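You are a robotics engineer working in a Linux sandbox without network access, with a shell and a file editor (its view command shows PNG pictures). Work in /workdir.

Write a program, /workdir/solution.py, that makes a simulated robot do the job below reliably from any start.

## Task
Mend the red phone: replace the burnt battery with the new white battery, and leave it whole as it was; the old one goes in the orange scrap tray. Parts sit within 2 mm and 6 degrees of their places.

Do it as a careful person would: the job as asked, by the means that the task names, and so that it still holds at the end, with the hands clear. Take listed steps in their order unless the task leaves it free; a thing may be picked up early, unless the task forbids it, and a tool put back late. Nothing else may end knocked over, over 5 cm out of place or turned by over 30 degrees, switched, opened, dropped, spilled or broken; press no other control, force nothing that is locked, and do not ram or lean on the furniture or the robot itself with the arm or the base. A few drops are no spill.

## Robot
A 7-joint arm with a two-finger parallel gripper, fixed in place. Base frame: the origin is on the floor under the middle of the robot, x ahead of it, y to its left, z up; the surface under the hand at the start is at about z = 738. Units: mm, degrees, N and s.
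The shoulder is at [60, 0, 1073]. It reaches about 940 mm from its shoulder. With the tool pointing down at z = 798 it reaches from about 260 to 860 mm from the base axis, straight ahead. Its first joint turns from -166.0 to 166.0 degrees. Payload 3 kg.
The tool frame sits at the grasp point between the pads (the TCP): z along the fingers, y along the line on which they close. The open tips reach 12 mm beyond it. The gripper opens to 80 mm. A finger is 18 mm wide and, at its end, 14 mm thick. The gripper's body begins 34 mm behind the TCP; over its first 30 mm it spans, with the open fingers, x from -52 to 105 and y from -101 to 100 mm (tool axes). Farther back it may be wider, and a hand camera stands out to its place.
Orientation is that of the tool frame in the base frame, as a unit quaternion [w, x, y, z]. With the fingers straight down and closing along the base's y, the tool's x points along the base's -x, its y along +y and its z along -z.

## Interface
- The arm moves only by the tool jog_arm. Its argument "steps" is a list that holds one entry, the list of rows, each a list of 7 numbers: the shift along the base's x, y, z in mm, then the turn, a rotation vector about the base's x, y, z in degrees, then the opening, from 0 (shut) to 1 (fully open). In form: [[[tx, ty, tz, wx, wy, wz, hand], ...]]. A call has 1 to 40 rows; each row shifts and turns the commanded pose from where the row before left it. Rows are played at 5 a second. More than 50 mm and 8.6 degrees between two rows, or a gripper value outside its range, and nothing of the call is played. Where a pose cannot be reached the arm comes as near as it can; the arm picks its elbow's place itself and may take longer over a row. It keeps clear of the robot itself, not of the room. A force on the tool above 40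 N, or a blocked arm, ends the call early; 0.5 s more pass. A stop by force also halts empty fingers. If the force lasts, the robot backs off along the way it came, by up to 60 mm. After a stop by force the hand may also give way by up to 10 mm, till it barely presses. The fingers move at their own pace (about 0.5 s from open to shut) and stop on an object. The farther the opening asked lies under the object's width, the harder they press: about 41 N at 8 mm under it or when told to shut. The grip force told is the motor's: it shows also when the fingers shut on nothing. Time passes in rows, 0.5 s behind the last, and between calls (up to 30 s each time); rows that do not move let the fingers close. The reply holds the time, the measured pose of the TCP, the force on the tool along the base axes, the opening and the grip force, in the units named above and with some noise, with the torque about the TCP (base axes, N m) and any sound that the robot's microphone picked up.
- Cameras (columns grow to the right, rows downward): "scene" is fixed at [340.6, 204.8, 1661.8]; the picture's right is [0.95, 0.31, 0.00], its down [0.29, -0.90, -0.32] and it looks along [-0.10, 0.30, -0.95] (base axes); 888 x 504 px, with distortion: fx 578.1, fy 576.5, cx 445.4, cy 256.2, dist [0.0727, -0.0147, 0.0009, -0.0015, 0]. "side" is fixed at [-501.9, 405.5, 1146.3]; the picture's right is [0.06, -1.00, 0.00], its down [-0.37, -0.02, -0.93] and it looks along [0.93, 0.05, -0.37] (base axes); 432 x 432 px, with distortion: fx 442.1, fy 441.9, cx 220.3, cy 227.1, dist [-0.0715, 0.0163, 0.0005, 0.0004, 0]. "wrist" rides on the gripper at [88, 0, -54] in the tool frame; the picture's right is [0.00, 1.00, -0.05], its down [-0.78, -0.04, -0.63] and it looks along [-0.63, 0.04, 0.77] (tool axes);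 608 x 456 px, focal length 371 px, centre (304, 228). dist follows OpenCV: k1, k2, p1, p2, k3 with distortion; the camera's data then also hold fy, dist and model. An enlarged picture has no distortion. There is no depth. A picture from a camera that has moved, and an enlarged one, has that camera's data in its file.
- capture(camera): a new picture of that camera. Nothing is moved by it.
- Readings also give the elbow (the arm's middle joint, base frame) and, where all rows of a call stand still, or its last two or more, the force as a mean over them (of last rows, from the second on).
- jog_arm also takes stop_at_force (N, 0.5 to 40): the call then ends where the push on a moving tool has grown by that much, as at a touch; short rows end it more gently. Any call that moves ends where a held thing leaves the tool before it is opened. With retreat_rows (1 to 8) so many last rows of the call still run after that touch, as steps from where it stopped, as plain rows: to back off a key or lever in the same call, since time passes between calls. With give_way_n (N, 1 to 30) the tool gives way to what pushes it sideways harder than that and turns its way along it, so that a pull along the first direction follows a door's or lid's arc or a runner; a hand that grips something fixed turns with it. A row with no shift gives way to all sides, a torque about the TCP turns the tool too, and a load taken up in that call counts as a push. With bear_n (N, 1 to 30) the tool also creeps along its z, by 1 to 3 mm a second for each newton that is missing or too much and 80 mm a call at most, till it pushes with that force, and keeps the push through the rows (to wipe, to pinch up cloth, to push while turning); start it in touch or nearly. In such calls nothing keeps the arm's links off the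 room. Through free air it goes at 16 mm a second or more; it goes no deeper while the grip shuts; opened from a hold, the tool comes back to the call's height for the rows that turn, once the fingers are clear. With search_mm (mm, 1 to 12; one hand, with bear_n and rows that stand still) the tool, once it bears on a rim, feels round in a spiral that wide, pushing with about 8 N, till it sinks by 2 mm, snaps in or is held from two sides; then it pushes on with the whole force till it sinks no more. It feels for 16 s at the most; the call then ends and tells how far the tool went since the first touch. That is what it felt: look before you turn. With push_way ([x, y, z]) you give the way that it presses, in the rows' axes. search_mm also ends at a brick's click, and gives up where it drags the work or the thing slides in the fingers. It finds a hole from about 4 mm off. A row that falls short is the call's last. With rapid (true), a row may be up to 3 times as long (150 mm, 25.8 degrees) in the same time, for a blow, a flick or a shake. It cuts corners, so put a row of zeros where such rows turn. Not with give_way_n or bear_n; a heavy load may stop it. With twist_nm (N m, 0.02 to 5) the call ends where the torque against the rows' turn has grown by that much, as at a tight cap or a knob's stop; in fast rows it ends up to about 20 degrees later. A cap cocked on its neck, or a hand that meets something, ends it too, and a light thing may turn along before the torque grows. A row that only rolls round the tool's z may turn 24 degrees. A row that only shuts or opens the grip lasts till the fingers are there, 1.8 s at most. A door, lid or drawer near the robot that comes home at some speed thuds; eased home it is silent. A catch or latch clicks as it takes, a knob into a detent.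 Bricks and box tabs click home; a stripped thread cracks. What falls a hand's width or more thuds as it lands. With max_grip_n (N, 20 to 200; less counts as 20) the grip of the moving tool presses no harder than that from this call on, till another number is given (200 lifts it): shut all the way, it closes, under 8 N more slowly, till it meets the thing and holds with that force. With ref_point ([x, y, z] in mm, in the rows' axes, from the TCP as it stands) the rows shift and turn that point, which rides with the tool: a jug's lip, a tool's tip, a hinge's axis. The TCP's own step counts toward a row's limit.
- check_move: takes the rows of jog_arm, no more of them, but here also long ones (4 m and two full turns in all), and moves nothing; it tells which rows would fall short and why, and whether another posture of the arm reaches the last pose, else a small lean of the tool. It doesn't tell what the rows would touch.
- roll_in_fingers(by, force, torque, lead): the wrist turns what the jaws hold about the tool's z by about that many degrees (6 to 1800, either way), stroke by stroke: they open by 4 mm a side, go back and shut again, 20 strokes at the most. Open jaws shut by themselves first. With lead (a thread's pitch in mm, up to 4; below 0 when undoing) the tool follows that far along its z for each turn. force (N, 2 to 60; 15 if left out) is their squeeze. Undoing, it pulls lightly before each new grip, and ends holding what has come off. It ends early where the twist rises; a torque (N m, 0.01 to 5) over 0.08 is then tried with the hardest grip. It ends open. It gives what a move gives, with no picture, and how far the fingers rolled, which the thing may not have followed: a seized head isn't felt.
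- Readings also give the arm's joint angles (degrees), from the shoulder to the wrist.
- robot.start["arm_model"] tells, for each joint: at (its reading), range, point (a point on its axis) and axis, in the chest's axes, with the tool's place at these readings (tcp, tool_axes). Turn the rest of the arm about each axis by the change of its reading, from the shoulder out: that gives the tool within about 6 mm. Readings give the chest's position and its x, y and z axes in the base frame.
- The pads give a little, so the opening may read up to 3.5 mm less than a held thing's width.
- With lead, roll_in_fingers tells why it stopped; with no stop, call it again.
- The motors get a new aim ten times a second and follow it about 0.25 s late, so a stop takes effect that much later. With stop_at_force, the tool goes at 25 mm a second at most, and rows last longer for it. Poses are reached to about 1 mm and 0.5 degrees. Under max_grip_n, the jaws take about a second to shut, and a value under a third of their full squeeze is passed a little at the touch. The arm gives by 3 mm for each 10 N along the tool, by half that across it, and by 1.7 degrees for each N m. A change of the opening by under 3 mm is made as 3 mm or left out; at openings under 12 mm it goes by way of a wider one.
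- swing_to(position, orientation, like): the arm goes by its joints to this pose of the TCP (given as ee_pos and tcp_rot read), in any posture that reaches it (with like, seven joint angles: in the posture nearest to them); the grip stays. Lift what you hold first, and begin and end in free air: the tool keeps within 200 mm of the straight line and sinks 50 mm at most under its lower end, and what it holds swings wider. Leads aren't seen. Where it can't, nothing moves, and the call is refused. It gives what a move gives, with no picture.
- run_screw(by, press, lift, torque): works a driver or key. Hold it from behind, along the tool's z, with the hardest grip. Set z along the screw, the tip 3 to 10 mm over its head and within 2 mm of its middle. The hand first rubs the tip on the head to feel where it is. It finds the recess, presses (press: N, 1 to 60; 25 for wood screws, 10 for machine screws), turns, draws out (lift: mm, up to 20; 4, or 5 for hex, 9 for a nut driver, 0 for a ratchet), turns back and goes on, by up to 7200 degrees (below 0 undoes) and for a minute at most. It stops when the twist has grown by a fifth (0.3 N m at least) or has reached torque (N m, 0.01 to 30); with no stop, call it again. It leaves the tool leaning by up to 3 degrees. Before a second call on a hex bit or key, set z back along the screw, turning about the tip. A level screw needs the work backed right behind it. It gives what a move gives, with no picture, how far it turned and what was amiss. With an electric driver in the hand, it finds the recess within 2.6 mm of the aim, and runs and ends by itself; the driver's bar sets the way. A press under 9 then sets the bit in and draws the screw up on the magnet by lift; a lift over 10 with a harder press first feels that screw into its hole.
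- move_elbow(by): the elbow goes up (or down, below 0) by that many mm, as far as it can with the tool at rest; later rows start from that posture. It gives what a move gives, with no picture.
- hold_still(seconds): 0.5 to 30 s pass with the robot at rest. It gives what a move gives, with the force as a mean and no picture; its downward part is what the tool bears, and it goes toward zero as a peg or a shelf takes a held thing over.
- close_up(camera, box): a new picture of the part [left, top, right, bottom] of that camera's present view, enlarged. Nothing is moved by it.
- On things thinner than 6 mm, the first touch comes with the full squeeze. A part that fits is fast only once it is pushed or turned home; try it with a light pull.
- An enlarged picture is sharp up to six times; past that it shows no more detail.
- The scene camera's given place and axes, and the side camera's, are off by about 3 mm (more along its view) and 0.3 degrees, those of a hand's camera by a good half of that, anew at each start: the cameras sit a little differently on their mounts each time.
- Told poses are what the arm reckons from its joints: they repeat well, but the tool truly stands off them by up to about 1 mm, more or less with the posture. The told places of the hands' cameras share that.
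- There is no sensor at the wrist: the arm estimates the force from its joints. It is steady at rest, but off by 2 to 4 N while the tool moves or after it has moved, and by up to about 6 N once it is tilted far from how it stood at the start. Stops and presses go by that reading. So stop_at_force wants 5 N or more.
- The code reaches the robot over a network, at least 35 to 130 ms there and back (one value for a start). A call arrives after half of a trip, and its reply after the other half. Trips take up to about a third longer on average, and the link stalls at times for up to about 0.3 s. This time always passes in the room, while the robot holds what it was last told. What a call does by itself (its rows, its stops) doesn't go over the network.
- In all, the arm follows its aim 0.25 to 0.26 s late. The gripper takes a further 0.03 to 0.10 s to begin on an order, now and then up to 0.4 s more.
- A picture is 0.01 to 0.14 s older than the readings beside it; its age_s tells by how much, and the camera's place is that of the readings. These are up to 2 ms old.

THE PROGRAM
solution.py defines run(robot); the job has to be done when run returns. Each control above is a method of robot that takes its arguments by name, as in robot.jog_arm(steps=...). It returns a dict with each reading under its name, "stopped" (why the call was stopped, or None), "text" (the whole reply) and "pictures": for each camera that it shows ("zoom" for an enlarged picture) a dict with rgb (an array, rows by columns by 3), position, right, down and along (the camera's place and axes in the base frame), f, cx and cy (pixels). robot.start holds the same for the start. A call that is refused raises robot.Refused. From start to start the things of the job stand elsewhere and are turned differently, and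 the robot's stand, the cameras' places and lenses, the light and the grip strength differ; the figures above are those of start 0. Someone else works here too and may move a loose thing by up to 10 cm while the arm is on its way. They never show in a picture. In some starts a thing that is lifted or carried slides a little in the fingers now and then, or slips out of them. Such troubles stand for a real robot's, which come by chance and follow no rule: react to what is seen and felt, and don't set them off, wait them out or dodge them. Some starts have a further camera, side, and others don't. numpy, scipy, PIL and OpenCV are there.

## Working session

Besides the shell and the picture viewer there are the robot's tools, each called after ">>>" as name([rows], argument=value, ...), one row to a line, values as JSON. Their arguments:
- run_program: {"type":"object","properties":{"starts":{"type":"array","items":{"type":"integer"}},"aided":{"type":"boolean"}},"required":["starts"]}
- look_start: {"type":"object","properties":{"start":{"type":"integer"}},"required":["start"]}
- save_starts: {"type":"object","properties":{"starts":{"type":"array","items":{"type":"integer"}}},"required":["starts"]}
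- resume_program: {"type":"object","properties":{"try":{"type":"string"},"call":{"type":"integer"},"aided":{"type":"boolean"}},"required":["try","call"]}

Start 0 reads:
time: 0.0
ee_pos: [74.8, 493.9, 1026.4]
tcp_rot: [0.0, 0.0, 1.0, 0.001]
force: [0.0, 0.0, 0.0]
moment: [0.0, 0.0, 0.0]
gripper_width: 80.0
grip_force: 0.1
joint angles: [70.6, -6.4, 17.4, 132.7, 2.3, 53.4, 86.5]
elbow: [50.9, 48.9, 1396.1]
chest position: [-0.1, 0.2, 1072.9]
chest axes: [[1.0, 0.0, 0.0], [0.0, 1.0, 0.0], [0.0, 0.0, 1.0]]
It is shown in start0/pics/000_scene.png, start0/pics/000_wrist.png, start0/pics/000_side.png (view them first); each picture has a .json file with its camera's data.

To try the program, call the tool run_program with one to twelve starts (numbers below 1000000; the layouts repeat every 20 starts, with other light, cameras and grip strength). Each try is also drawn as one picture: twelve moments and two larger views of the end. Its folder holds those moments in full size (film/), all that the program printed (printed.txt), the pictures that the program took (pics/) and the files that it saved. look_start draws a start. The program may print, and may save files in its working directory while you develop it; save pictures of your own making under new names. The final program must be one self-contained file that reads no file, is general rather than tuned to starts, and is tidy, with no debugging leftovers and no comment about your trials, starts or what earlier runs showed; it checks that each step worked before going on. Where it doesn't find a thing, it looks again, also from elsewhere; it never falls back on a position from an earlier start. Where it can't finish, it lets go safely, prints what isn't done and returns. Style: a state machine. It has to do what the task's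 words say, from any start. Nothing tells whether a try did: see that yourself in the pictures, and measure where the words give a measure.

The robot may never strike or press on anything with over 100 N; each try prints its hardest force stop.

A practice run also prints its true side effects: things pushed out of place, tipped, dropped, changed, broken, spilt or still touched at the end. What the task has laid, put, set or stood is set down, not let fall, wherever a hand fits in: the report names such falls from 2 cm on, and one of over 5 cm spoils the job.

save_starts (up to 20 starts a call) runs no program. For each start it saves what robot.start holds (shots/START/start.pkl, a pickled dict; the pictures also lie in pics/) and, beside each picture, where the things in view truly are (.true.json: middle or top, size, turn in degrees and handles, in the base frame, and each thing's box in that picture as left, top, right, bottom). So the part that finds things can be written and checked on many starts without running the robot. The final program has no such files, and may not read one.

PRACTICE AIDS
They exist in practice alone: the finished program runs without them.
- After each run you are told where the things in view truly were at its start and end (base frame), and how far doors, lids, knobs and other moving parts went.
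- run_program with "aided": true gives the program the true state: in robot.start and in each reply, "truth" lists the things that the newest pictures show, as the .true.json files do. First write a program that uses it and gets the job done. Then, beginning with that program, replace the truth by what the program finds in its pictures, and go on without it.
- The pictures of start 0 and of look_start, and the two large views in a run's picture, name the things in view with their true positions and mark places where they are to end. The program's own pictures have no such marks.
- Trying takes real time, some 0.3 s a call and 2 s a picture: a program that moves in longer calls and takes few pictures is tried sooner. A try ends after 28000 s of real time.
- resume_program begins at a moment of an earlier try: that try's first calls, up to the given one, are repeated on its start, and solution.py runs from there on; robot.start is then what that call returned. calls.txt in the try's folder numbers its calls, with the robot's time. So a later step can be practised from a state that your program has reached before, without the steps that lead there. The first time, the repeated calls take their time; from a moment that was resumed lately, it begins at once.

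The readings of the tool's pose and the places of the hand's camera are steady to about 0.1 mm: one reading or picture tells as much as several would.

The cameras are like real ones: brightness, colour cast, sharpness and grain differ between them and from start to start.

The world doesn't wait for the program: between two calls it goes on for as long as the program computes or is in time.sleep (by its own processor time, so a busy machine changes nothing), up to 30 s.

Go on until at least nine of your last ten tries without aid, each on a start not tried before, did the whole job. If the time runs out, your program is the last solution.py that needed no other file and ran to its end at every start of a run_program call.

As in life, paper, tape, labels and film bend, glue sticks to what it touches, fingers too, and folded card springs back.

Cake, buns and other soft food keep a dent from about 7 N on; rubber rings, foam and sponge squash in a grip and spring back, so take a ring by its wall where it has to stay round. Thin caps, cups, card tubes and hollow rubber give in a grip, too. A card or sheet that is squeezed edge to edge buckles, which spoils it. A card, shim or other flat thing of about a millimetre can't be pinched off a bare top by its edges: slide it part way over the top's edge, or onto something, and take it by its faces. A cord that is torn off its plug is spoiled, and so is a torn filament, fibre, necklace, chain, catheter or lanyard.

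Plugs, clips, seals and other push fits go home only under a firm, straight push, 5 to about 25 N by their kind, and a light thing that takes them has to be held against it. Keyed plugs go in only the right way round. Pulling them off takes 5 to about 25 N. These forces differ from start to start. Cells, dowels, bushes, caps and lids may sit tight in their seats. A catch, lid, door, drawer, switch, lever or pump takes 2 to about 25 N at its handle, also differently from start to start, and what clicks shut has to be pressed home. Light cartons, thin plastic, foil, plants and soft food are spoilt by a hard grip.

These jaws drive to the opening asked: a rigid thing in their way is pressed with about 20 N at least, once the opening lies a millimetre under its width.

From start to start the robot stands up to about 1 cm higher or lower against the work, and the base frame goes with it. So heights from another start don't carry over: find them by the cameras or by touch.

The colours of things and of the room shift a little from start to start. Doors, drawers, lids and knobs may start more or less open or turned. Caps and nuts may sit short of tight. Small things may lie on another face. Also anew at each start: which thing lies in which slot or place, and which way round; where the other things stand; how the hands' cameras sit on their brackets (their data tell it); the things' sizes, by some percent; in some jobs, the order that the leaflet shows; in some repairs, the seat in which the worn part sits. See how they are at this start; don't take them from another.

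```bash
cd /workdir; ls -laR . | head -50; cat start0/pics/*.json; nproc; free -g; python3 -c "import cv2,scipy,numpy,sys;print(cv2.__version__,scipy.__version__,numpy.__version__,sys.version)"; pip list 2>/dev/null
```

```text
.:
total 16
drwxr-xr-x  4 agent agent 4096 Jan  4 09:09 .
drwxr-xr-x 22 root  root  4096 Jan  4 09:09 ..
drwxr-xr-x  2 agent agent 4096 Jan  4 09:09 pics
drwxr-xr-x  3 agent agent 4096 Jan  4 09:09 start0

./pics:
total 8
drwxr-xr-x 2 agent agent 4096 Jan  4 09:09 .
drwxr-xr-x 4 agent agent 4096 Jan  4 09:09 ..

./start0:
total 12
drwxr-xr-x 3 agent agent 4096 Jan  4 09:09 .
drwxr-xr-x 4 agent agent 4096 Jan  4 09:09 ..
drwxr-xr-x 2 agent agent 4096 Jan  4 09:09 pics

./start0/pics:
total 1252
drwxr-xr-x 2 agent agent   4096 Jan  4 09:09 .
drwxr-xr-x 3 agent agent   4096 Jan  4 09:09 ..
-rw-r--r-- 1 agent agent    272 Jan  1  1970 000_scene.json
-rw-r--r-- 1 agent agent 644231 Jan  1  1970 000_scene.png
-rw-r--r-- 1 agent agent    275 Jan  1  1970 000_side.json
-rw-r--r-- 1 agent agent 260087 Jan  1  1970 000_side.png
-rw-r--r-- 1 agent agent    195 Jan  1  1970 000_wrist.json
-rw-r--r-- 1 agent agent 349478 Jan  1  1970 000_wrist.png
{"position": [340.6, 204.8, 1661.8], "right": [0.9508, 0.3098, 0.0], "down": [0.294, -0.9021, -0.316], "along": [-0.0979, 0.3005, -0.9488], "f": 578.1, "cx": 445.4, "cy": 256.2, "fy": 576.5, "dist": [0.0727, -0.0147, 0.0009, -0.0015, 0], "model": "radial", "age_s": 0.045}{"position": [-501.9, 405.5, 1146.3], "right": [0.0567, -0.9984, 0.0], "down": [-0.3691, -0.0209, -0.9292], "along": [0.9277, 0.0527, -0.3697], "f": 442.1, "cx": 220.3, "cy": 227.1, "fy": 441.9, "dist": [-0.0715, 0.0163, 0.0005, 0.0004, 0], "model": "radial", "age_s": 0.043}{"position": [-14.3, 494.8, 1080.1], "right": [0.0031, 0.9985, 0.0556], "down":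 [0.7761, -0.0374, 0.6295], "along": [0.6307, 0.0412, -0.775], "f": 370.8, "cx": 304.0, "cy": 228.0, "age_s": 0.037}2
               total        used        free      shared  buff/cache   available
Mem:               3           0           3           0           0           3
Swap:              0           0           0
4.12.0 1.16.1 2.3.5 3.13.15 (main, Aug  5 2026, 12:25:43) [GCC 15.3.0]
```

View /workdir/start0/pics/000_scene.png

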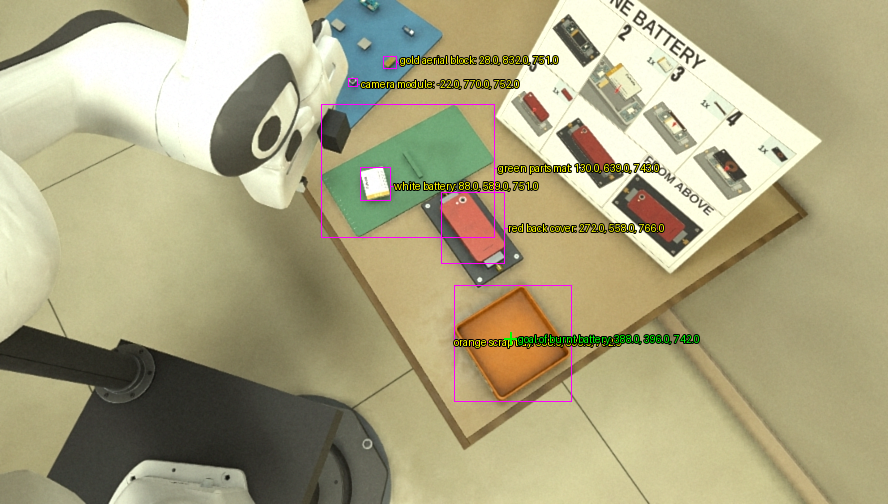

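View /workdir/start0/pics/000_wrist.png

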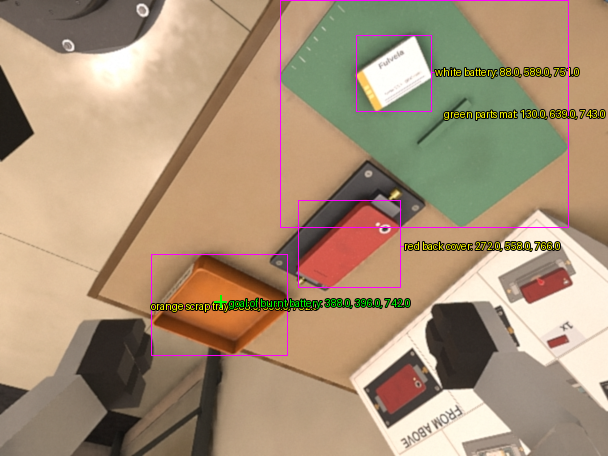

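View /workdir/start0/pics/000_side.png

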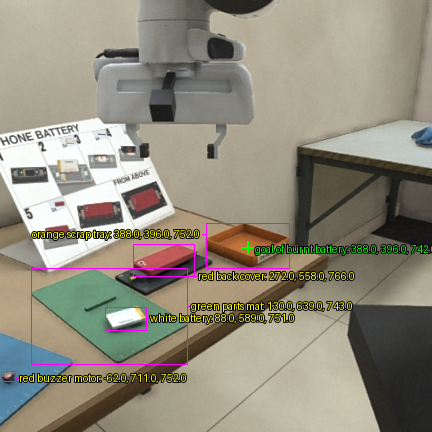

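>>> save_starts(starts=[0,1,2,3,4,5,6,7,8,9,10,11,12,13,14,15,16,17,18,19])

```text
shots/0: start.pkl, pics/000_scene.true.json, pics/000_wrist.true.json, pics/000_side.true.json
shots/1: start.pkl, pics/000_scene.true.json, pics/000_wrist.true.json, pics/000_side.true.json
shots/2: start.pkl, pics/000_scene.true.json, pics/000_wrist.true.json, pics/000_side.true.json
shots/3: start.pkl, pics/000_scene.true.json, pics/000_wrist.true.json, pics/000_side.true.json
shots/4: start.pkl, pics/000_scene.true.json, pics/000_wrist.true.json, pics/000_side.true.json
shots/5: start.pkl, pics/000_scene.true.json, pics/000_wrist.true.json, pics/000_side.true.json
shots/6: start.pkl, pics/000_scene.true.json, pics/000_wrist.true.json, pics/000_side.true.json
shots/7: start.pkl, pics/000_scene.true.json, pics/000_wrist.true.json, pics/000_side.true.json
shots/8: start.pkl, pics/000_scene.true.json, pics/000_wrist.true.json, pics/000_side.true.json
shots/9: start.pkl, pics/000_scene.true.json, pics/000_wrist.true.json, pics/000_side.true.json
shots/10: start.pkl, pics/000_scene.true.json, pics/000_wrist.true.json, pics/000_side.true.json
shots/11: start.pkl, pics/000_scene.true.json, pics/000_wrist.true.json, pics/000_side.true.json
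shots/12: start.pkl, pics/000_scene.true.json, pics/000_wrist.true.json, pics/000_side.true.json
shots/13: start.pkl, pics/000_scene.true.json, pics/000_wrist.true.json, pics/000_side.true.json
shots/14: start.pkl, pics/000_scene.true.json, pics/000_wrist.true.json, pics/000_side.true.json
shots/15: start.pkl, pics/000_scene.true.json, pics/000_wrist.true.json, pics/000_side.true.json
shots/16: start.pkl, pics/000_scene.true.json, pics/000_wrist.true.json, pics/000_side.true.json
shots/17: start.pkl, pics/000_scene.true.json, pics/000_wrist.true.json, pics/000_side.true.json
shots/18: start.pkl, pics/000_scene.true.json, pics/000_wrist.true.json, pics/000_side.true.json
shots/19: start.pkl, pics/000_scene.true.json, pics/000_wrist.true.json, pics/000_side.true.json
```

```bash
cd /workdir; ls shots/0 shots/0/pics; cat shots/0/pics/000_scene.true.json; echo; python3 -c "
import pickle
s=pickle.load(open('shots/0/start.pkl','rb'))
for k,v in s.items():
    if k!='pictures': print(k,v)
for k,v in s['pictures'].items(): print(k,{a:(b if a!='rgb' else b.shape) for a,b in v.items()})
"
python3 -c "
import cv2,numpy as np
for j in range(0,20,6):
    ims=[cv2.imread(f'shots/{i}/pics/000_scene.png') for i in range(j,min(20,j+6))]
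    print([i.shape for i in ims])
    ims=[cv2.resize(i,(888,504)) for i in ims]
    while len(ims)<6: ims.append(ims[0]*0)
    cv2.imwrite(f'pics/m{j}.png',np.vstack([np.hstack(ims[k:k+2]) for k in (0,2,4)]))
"
```

```text
shots/0:
pics
start.pkl

shots/0/pics:
000_scene.json
000_scene.png
000_scene.true.json
000_side.json
000_side.png
000_side.true.json
000_wrist.json
000_wrist.png
000_wrist.true.json
{"time_s": 0.0, "things": [{"name": "white battery", "centre": [88.0, 589.0, 751.0], "size": [54.0, 39.0, 5.0], "yaw": 123.0, "tilt": 0, "foot_top_z": [748.0, 753.0], "box": [360, 167, 390, 200]}, {"name": "red back cover", "centre": [272.0, 558.0, 766.0], "size": [119.0, 55.0, 10.0], "yaw": -39.0, "tilt": 0, "foot_top_z": [761.0, 771.0], "box": [441, 192, 504, 263]}, {"name": "scrap", "top": [388.0, 396.0, 742.0], "size": [128.0, 128.0], "yaw": -40.0}, {"name": "green parts mat", "centre": [130.0, 639.0, 743.0], "size": [136.0, 280.0, 10.0], "yaw": -40.0, "tilt": 0, "foot_top_z": [738.0, 748.0], "box": [321, 104, 494, 237]}, {"name": "red buzzer motor", "centre": [-62.0, 711.0, 752.0], "size": [13.0, 13.0, 5.0], "yaw": -21.0, "tilt": 0, "foot_top_z": [749.0, 754.0]}, {"name": "camera module", "centre": [-22.0, 770.0, 752.0], "size": [11.0, 11.0, 6.0], "yaw": -21.0, "tilt": 0, "foot_top_z": [749.0, 755.0], "box": [348, 78, 357, 86]}, {"name": "orange scrap tray", "centre": [388.0, 396.0, 752.0], "size": [134.0, 134.0, 28.0], "yaw": -40.0, "tilt": 0, "foot_top_z": [738.0, 766.0], "box": [454, 285, 571, 401]}, {"name": "gold aerial block", "centre": [28.0, 832.0, 751.0], "size": [12.0, 24.0, 4.0], "yaw": -21.0, "tilt": 0, "foot_top_z": [749.0, 753.0], "box": [383, 56, 396, 68]}]}
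stopped None
text time: 0.0
ee_pos: [74.8, 493.9, 1026.4]
tcp_rot: [0.0, 0.0, 1.0, 0.001]
force: [0.0, 0.0, 0.0]
moment: [0.0, 0.0, 0.0]
gripper_width: 80.0
grip_force: 0.1
joint angles: [70.6, -6.4, 17.4, 132.7, 2.3, 53.4, 86.5]
elbow: [50.9, 48.9, 1396.1]
chest position: [-0.1, 0.2, 1072.9]
chest axes: [[1.0, 0.0, 0.0], [0.0, 1.0, 0.0], [0.0, 0.0, 1.0]]
time 0.0
ee_pos [74.8, 493.9, 1026.4]
tcp_rot [0.0, 0.0, 1.0, 0.001]
force [0.0, 0.0, 0.0]
moment [0.0, 0.0, 0.0]
gripper_width 80.0
grip_force 0.1
joint angles [70.6, -6.4, 17.4, 132.7, 2.3, 53.4, 86.5]
elbow [50.9, 48.9, 1396.1]
chest position [-0.1, 0.2, 1072.9]
chest axes [[1.0, 0.0, 0.0], [0.0, 1.0, 0.0], [0.0, 0.0, 1.0]]
arm_model {'at': [70.61, -6.38, 17.44, 132.66, 2.33, 53.39, 86.54], 'range': [[-164.0, 164.0], [-99.0, 99.0], [-164.0, 164.0], [6.0, 174.0], [-164.0, 164.0], [-33.0, 179.0], [-209.0, 119.0]], 'point': [[60.0, 0.0, 0.0], [60.0, 0.0, 0.0], [48.3, -33.1, 314.0], [51.0, 48.9, 322.8], [69.2, 406.0, 160.3], [69.2, 406.0, 160.3], [74.5, 493.9, 53.4]], 'axis': [[0.0, 0.0, 1.0], [-0.9433, 0.332, 0.0], [-0.0369, -0.1047, 0.9938], [-0.9988, 0.0358, -0.0333], [0.0486, 0.8018, -0.5956], [-0.9982, 0.06, -0.0006], [0.0007, 0.0009, -1.0]], 'slides': [False, False, False, False, False, False, False], 'tcp': [74.6, 494.0, -46.6], 'tool_axes': [[-1.0, -0.0004, -0.0007], [-0.0004, 1.0, 0.0009], [0.0007, 0.0009, -1.0]]}
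scene {'position': array([ 340.6,  204.8, 1661.8]), 'right': array([0.9508, 0.3098, 0.    ]), 'down': array([ 0.294 , -0.9021, -0.316 ]), 'along': array([-0.0979,  0.3005, -0.9488]), 'f': 578.1, 'cx': 445.4, 'cy': 256.2, 'fy': 576.5, 'dist': array([ 0.0727, -0.0147,  0.0009, -0.0015,  0.    ]), 'model': 'radial', 'age_s': 0.045, 'rgb': (504, 888, 3)}
wrist {'position': array([ -14.3,  494.8, 1080.1]), 'right': array([0.0031, 0.9985, 0.0556]), 'down': array([ 0.7761, -0.0374,  0.6295]), 'along': array([ 0.6307,  0.0412, -0.775 ]), 'f': 370.8, 'cx': 304.0, 'cy': 228.0, 'age_s': 0.037, 'rgb': (456, 608, 3)}
side {'position': array([-501.9,  405.5, 1146.3]), 'right': array([ 0.0567, -0.9984,  0.    ]), 'down': array([-0.3691, -0.0209, -0.9292]), 'along': array([ 0.9277,  0.0527, -0.3697]), 'f': 442.1, 'cx': 220.3, 'cy': 227.1, 'fy': 441.9, 'dist': array([-0.0715,  0.0163,  0.0005,  0.0004,  0.    ]), 'model': 'radial', 'age_s': 0.043, 'rgb': (432, 432, 3)}
[(504, 888, 3), (504, 888, 3), (504, 888, 3), (504, 888, 3), (504, 888, 3), (504, 888, 3)]
[(504, 888, 3), (504, 888, 3), (504, 888, 3), (504, 888, 3), (504, 888, 3), (504, 888, 3)]
[(504, 888, 3), (504, 888, 3), (504, 888, 3), (504, 888, 3), (504, 888, 3), (504, 888, 3)]
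[(504, 888, 3), (504, 888, 3)]
```

View /workdir/pics/m0.png

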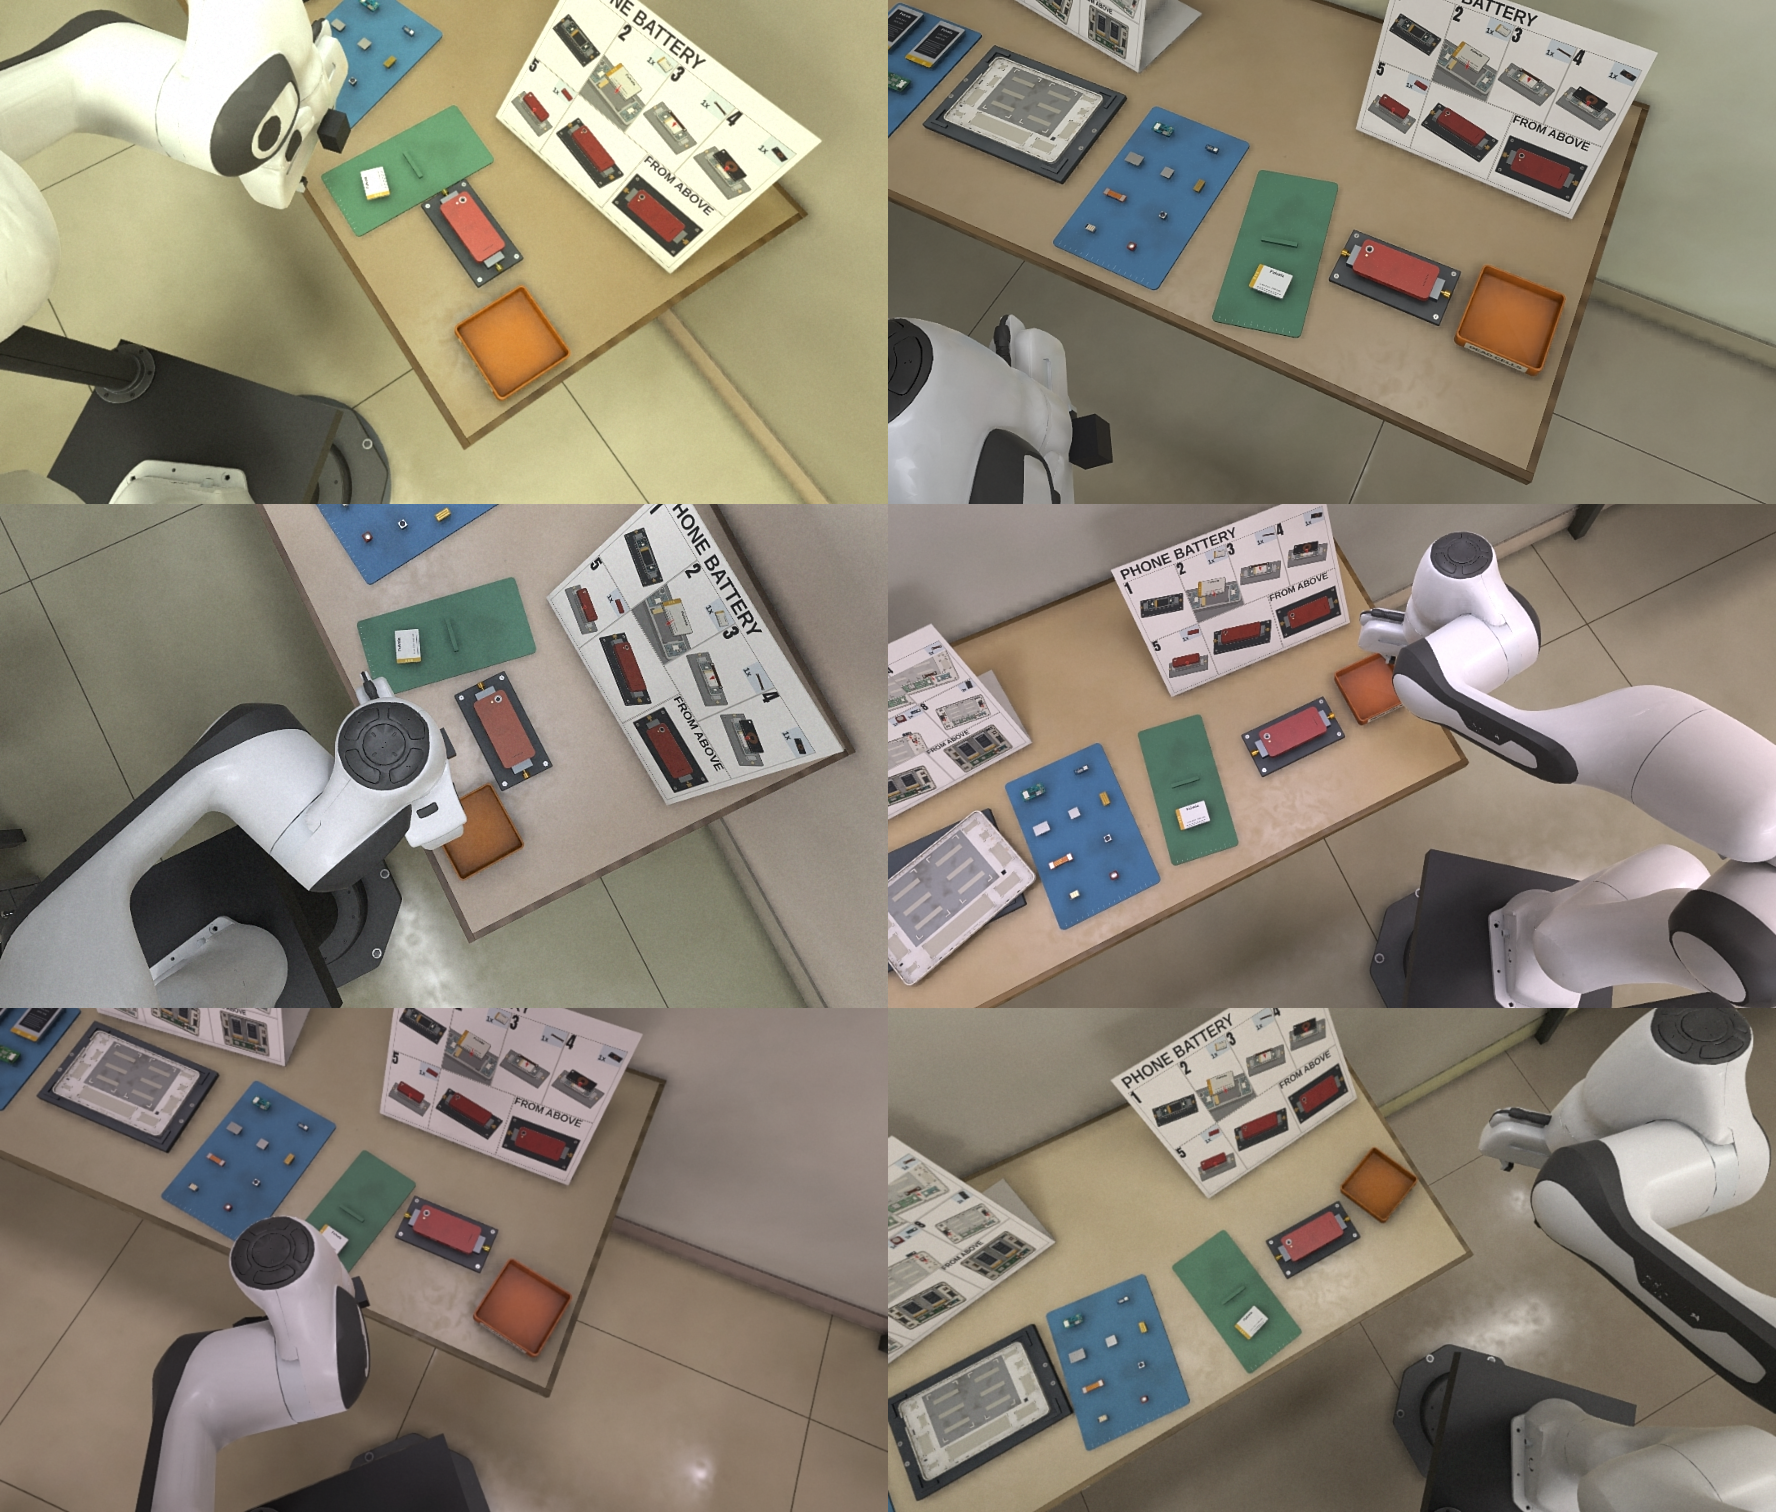

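View /workdir/pics/m6.png

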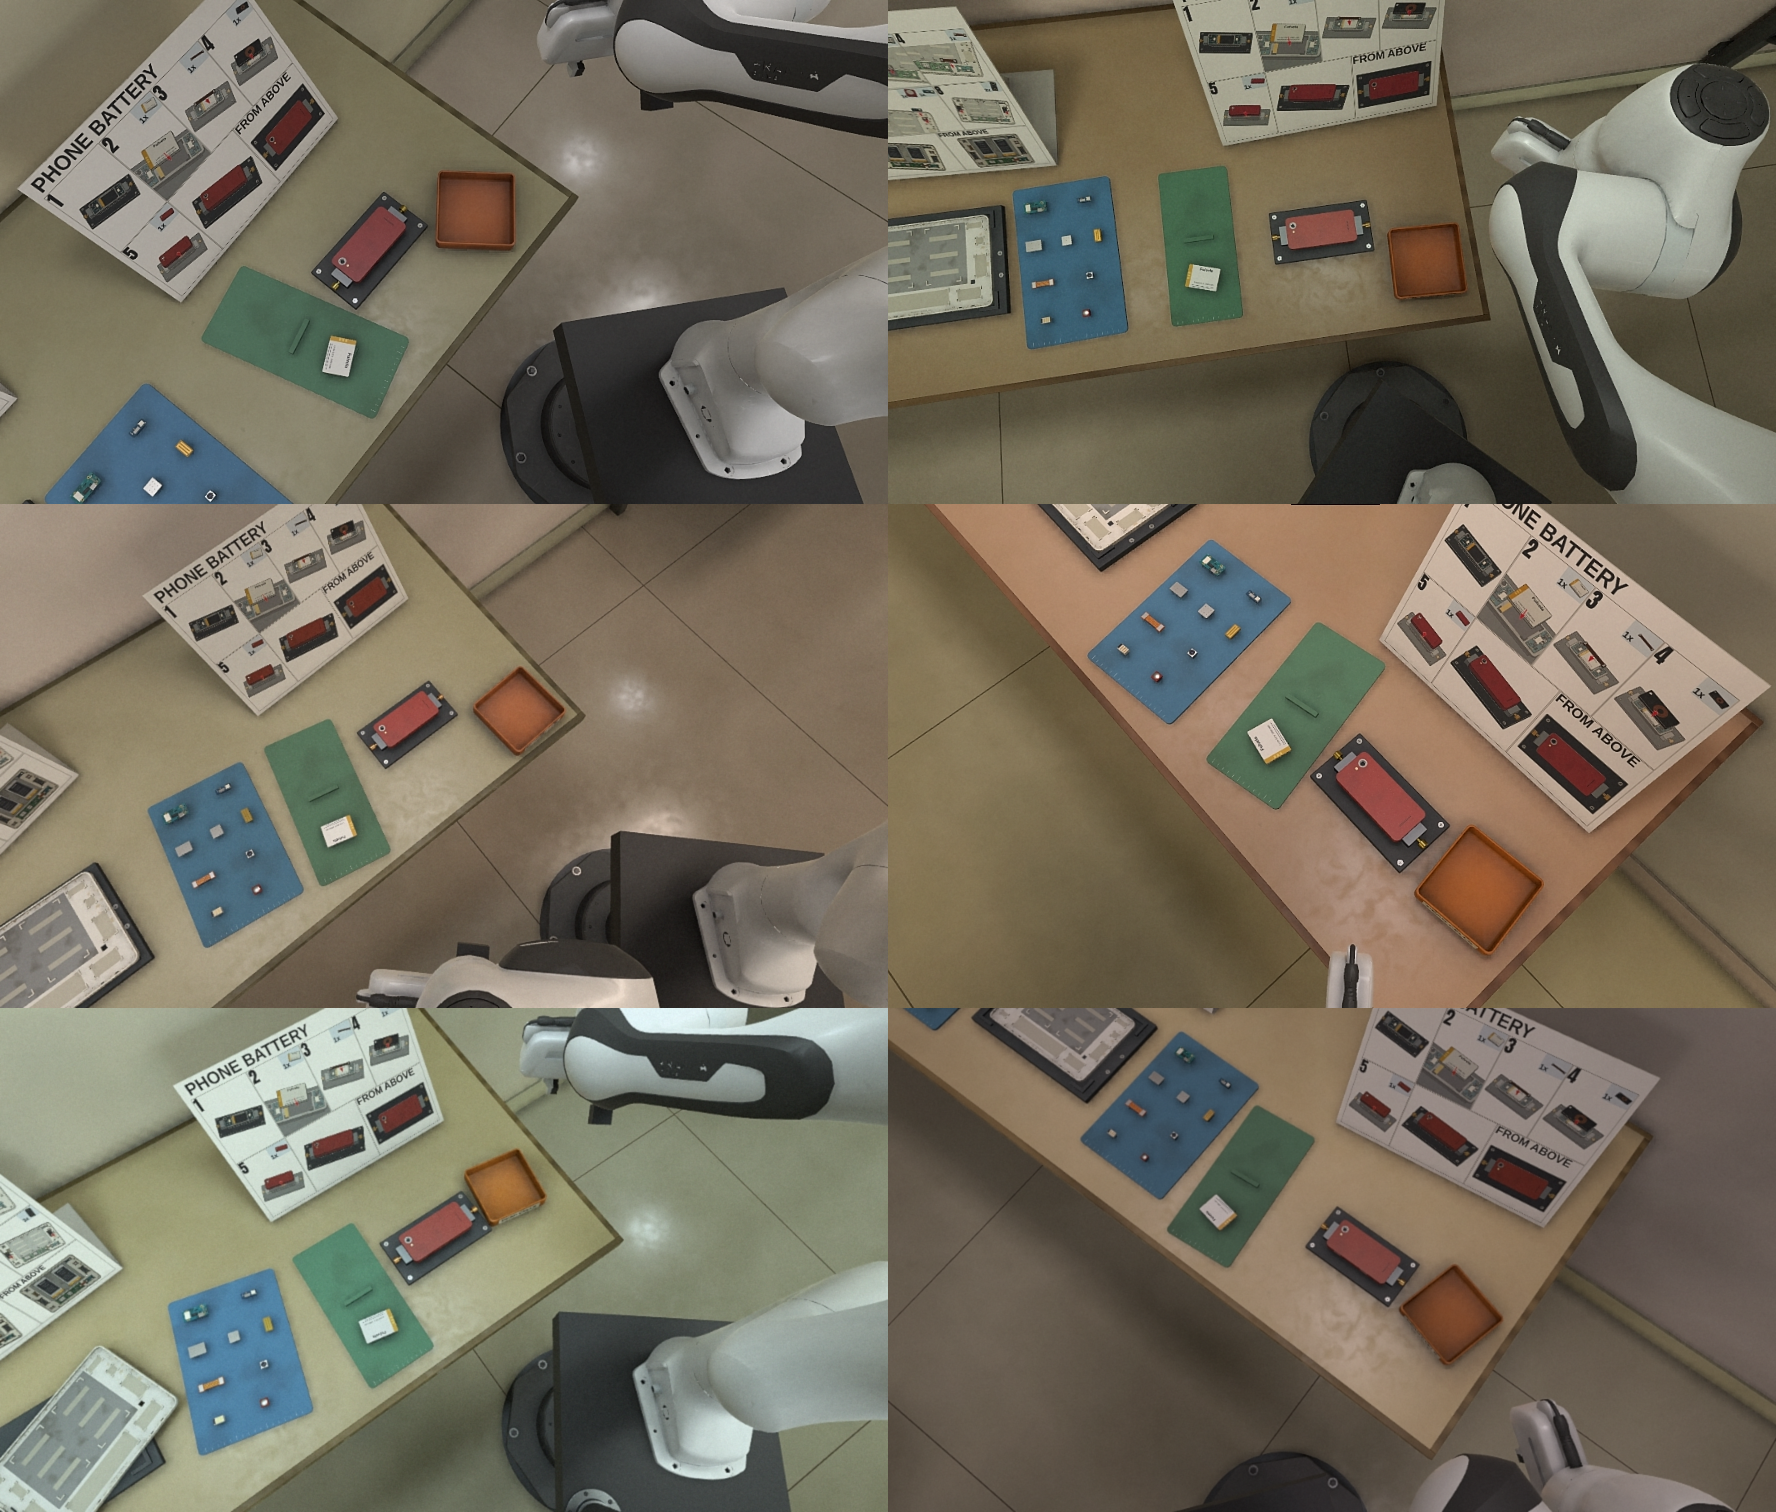

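View /workdir/pics/m12.png

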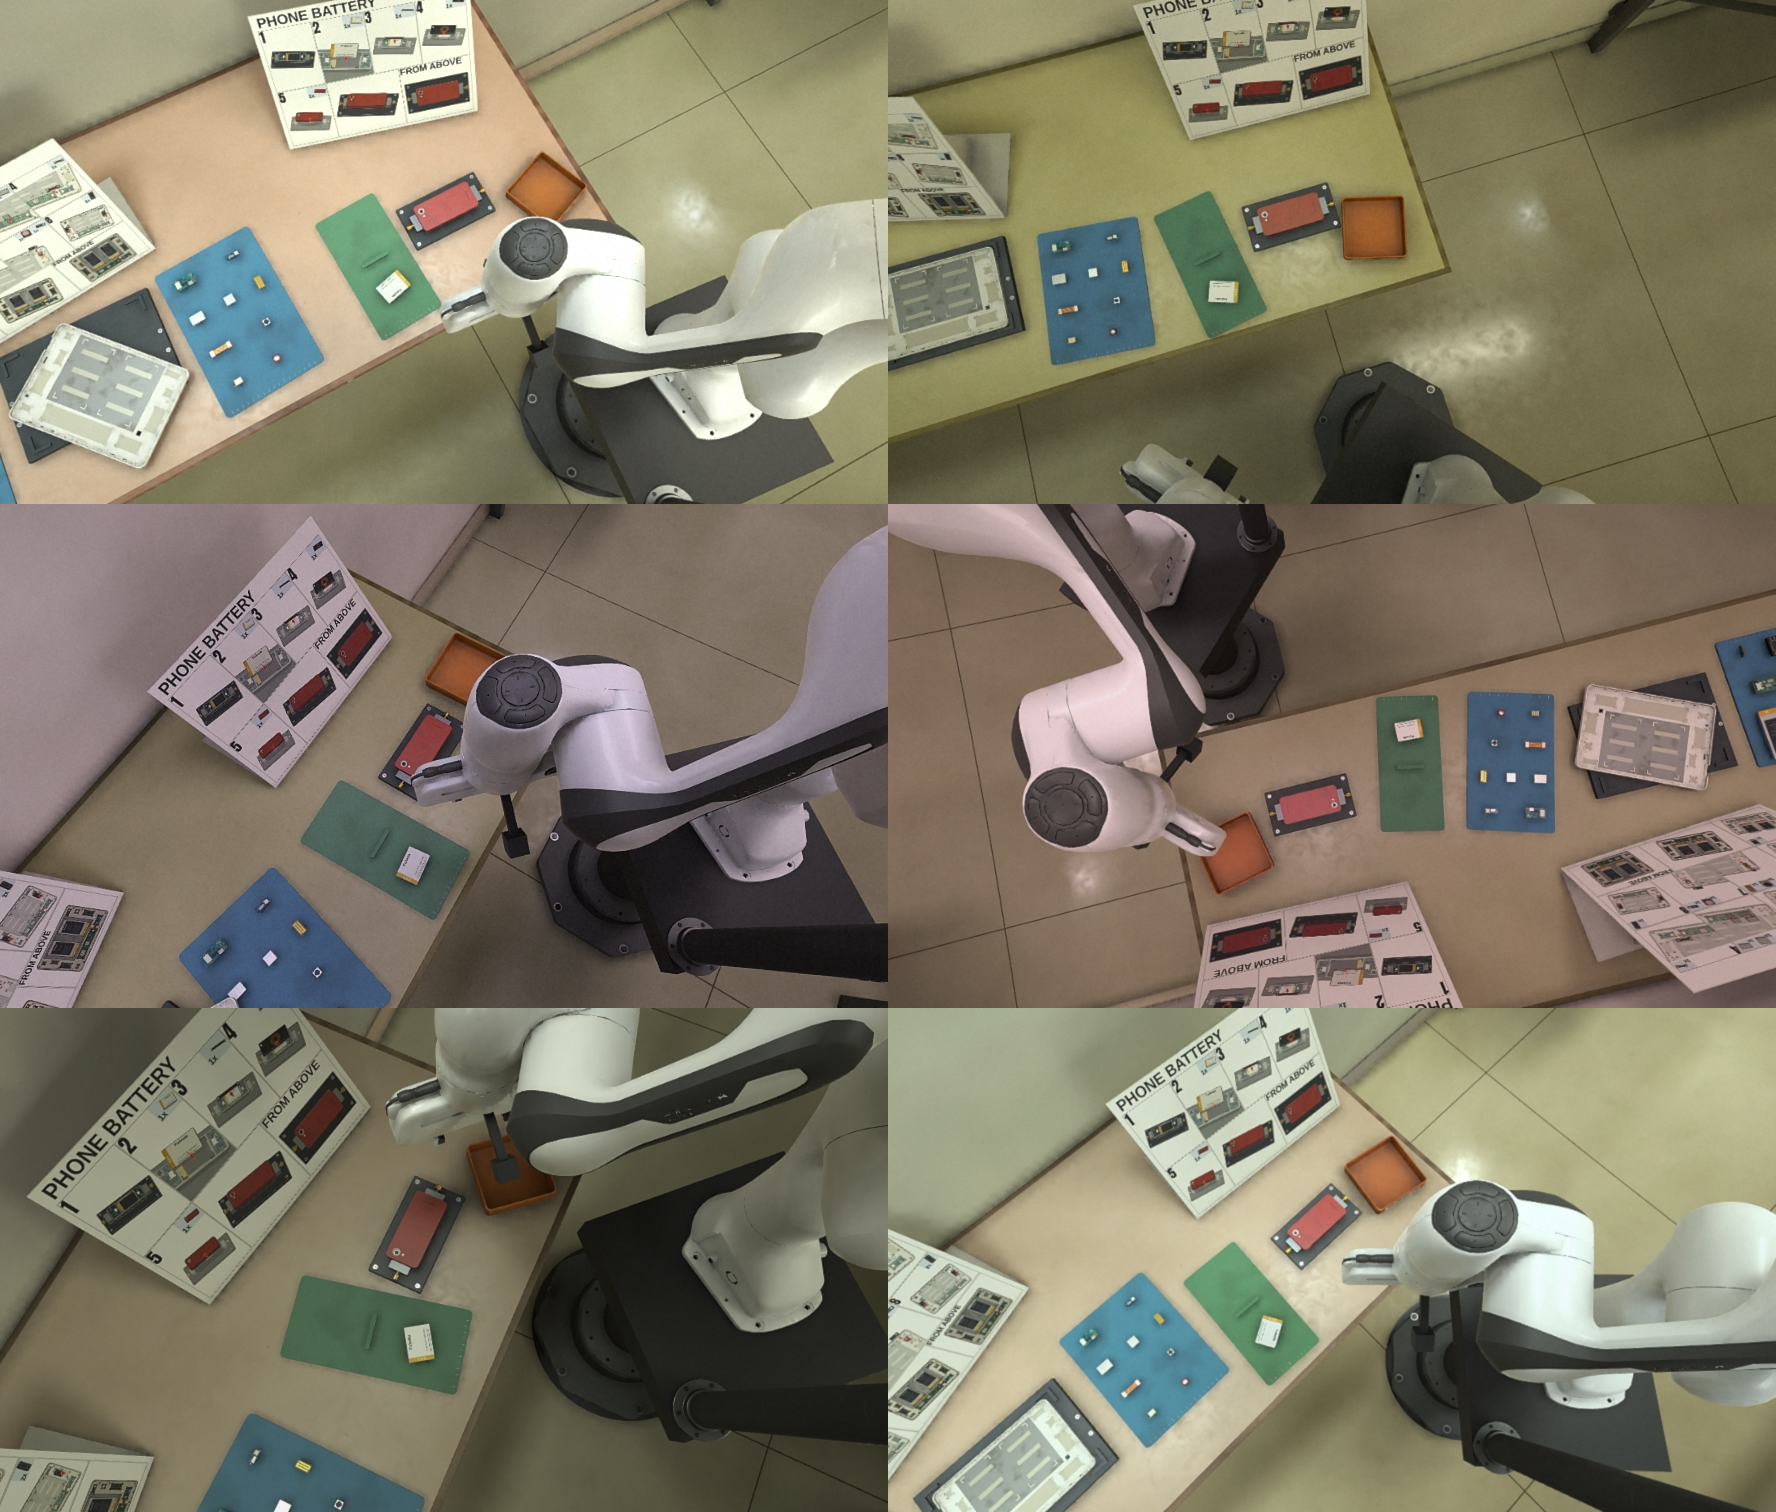

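```bash
cd /workdir; python3 -c "
import json,pickle
for i in range(20):
    s=pickle.load(open(f'shots/{i}/start.pkl','rb'))
    T={}
    for c in ('scene','wrist','side'):
        for t in json.load(open(f'shots/{i}/pics/000_{c}.true.json'))['things']: T[t['name']]=t
    print(i,s['ee_pos'],s['tcp_rot'],list(s['pictures']))
    print('    ',' | '.join(f\"{n[:9]} {[int(x) for x in T[n]['centre']]} {[int(x) for x in T[n]['size']]} {int(T[n]['yaw'])}\" for n in T if n in ('white battery','red back cover','green parts mat','orange scrap tray')))
    print('    ',[n for n in T if n not in ('white battery','red back cover','green parts mat','orange scrap tray','scrap')])
"
```

```text
0 [74.8, 493.9, 1026.4] [0.0, 0.0, 1.0, 0.001] ['scene', 'wrist', 'side']
     white bat [88, 589, 751] [54, 39, 5] 123 | red back  [272, 558, 766] [119, 55, 10] -39 | green par [130, 639, 743] [136, 280, 10] -40 | orange sc [388, 396, 752] [134, 134, 28] -40
     ['red buzzer motor', 'camera module', 'gold aerial block']
1 [-146.6, 377.1, 1094.0] [-0.002, -0.001, 1.0, 0.0] ['scene', 'wrist', 'side']
     white bat [55, 666, 752] [56, 41, 5] -36 | red back  [245, 630, 767] [124, 57, 11] -38
     []
2 [459.2, 157.0, 1007.0] [0.0, -0.001, 1.0, 0.0] ['scene', 'wrist', 'side']
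     white bat [527, 360, 758] [55, 40, 5] 69 | red back  [608, 164, 774] [121, 56, 11] -90 | orange sc [494, 36, 760] [118, 118, 28] -87 | green par [592, 349, 751] [136, 280, 11] -100
     ['leaflet']
3 [378.3, 319.6, 1070.7] [0.0, 0.0, 1.0, 0.0] ['scene', 'wrist', 'side']
     white bat [130, 670, 758] [56, 41, 5] -59 | red back  [327, 518, 774] [124, 57, 11] -51 | orange sc [458, 383, 760] [118, 118, 30] -51
     []
4 [71.6, 417.2, 998.1] [0.0, 0.0, 1.0, 0.0] ['scene', 'wrist', 'side']
     white bat [77, 614, 757] [55, 40, 5] -55 | red back  [291, 556, 772] [121, 56, 11] -43 | green par [123, 651, 749] [133, 271, 11] -54 | orange sc [371, 373, 760] [132, 132, 32] -53
     ['red buzzer motor', 'camera module']
5 [416.3, 248.8, 1093.5] [0.0, 0.0, 1.0, 0.0] ['scene', 'wrist', 'side']
     white bat [100, 650, 757] [56, 41, 5] -26 | red back  [307, 580, 773] [124, 57, 11] -44 | orange sc [463, 475, 758] [125, 125, 29] -22
     []
6 [415.0, 159.6, 1040.3] [0.001, 0.0, 1.0, 0.0] ['scene', 'wrist', 'side']
     white bat [166, 556, 751] [54, 39, 5] 160 | red back  [327, 487, 766] [120, 55, 10] -49 | orange sc [361, 312, 752] [124, 124, 29] -12
     []
7 [482.7, 209.7, 1057.9] [0.0, 0.0, 1.0, 0.0] ['scene', 'wrist', 'side']
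     white bat [129, 590, 747] [57, 41, 5] -65 | red back  [323, 462, 763] [126, 58, 11] -47 | orange sc [387, 272, 750] [129, 129, 32] -50
     []
8 [-92.8, 475.7, 1061.5] [0.0, 0.0, 1.0, 0.0] ['scene', 'wrist', 'side']
     white bat [109, 723, 749] [54, 39, 5] 119 | red back  [330, 628, 764] [120, 55, 10] -45
     []
9 [264.8, 314.9, 1004.8] [-0.001, 0.002, 1.0, 0.001] ['scene', 'wrist', 'side']
     white bat [132, 714, 751] [57, 41, 5] 125 | red back  [296, 638, 768] [126, 58, 11] -44 | orange sc [434, 524, 753] [124, 124, 31] -37
     []
10 [428.1, 229.1, 1017.1] [0.001, 0.0, 1.0, 0.0] ['scene', 'wrist', 'side']
     white bat [117, 532, 750] [58, 42, 5] 117 | red back  [292, 443, 767] [127, 59, 11] -52 | orange sc [397, 318, 751] [119, 119, 28] -62
     []
11 [382.9, 167.8, 1048.4] [0.0, 0.0, 1.0, 0.0] ['scene', 'wrist', 'side']
     white bat [86, 682, 750] [54, 39, 5] 120 | red back  [310, 549, 765] [119, 55, 10] -51 | orange sc [424, 415, 751] [123, 123, 28] -66
     []
12 [235.1, 329.6, 1042.6] [0.0, 0.0, 1.0, 0.0] ['scene', 'wrist', 'side']
     white bat [386, 460, 746] [54, 39, 5] 109 | red back  [490, 305, 762] [119, 55, 10] -85 | green par [441, 471, 739] [134, 269, 10] -82 | orange sc [447, 108, 748] [116, 116, 29] -64
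     []
13 [-73.7, 403.9, 1027.9] [0.0, -0.001, 1.0, 0.0] ['scene', 'wrist', 'side']
     white bat [145, 590, 754] [58, 42, 5] 120 | red back  [349, 558, 771] [127, 59, 11] -41 | green par [178, 649, 747] [131, 281, 10] -32
     ['red buzzer motor']
14 [117.7, 468.9, 1001.4] [0.0, 0.0, 1.0, 0.0] ['scene', 'wrist', 'side']
     white bat [74, 598, 754] [56, 40, 5] -38 | red back  [283, 528, 770] [123, 57, 11] -45 | green par [122, 640, 746] [136, 283, 10] -43 | orange sc [426, 403, 755] [129, 129, 28] -44
     ['gold aerial block', 'camera module']
15 [398.5, 393.1, 1037.6] [0.0, 0.0, 1.0, 0.0] ['scene', 'wrist', 'side']
     white bat [54, 667, 754] [54, 39, 5] -49 | red back  [291, 565, 768] [118, 54, 10] -46 | orange sc [452, 478, 755] [126, 126, 29] -34
     ['leaflet']
16 [276.5, 378.8, 996.9] [0.0, -0.001, 1.0, 0.0] ['scene', 'wrist', 'side']
     white bat [70, 533, 750] [54, 39, 5] -11 | red back  [238, 477, 765] [119, 55, 10] -45 | orange sc [281, 300, 753] [118, 118, 32] -4 | green par [108, 590, 742] [132, 278, 11] -32
     ['leaflet']
17 [98.6, 376.7, 1002.4] [0.0, -0.001, 1.0, 0.0] ['scene', 'wrist', 'side']
     white bat [43, 597, 750] [55, 40, 5] 164 | red back  [264, 503, 765] [121, 56, 11] -46 | green par [85, 636, 742] [134, 274, 10] -48 | orange sc [376, 357, 751] [128, 128, 29] -56
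     []
18 [377.7, 379.7, 1060.7] [0.0, 0.0, 1.0, 0.0] ['scene', 'wrist', 'side']
     white bat [218, 646, 752] [57, 41, 5] 110 | red back  [397, 521, 768] [126, 58, 11] -49 | orange sc [543, 388, 753] [127, 127, 30] -51
     []
19 [196.3, 472.5, 1008.0] [0.0, -0.001, 1.0, 0.0] ['scene', 'wrist', 'side']
     white bat [67, 584, 758] [57, 41, 5] -13 | red back  [234, 539, 774] [126, 58, 11] -38 | orange sc [361, 416, 759] [133, 133, 28] -41 | green par [87, 647, 750] [139, 274, 11] -19
     ['leaflet']
```

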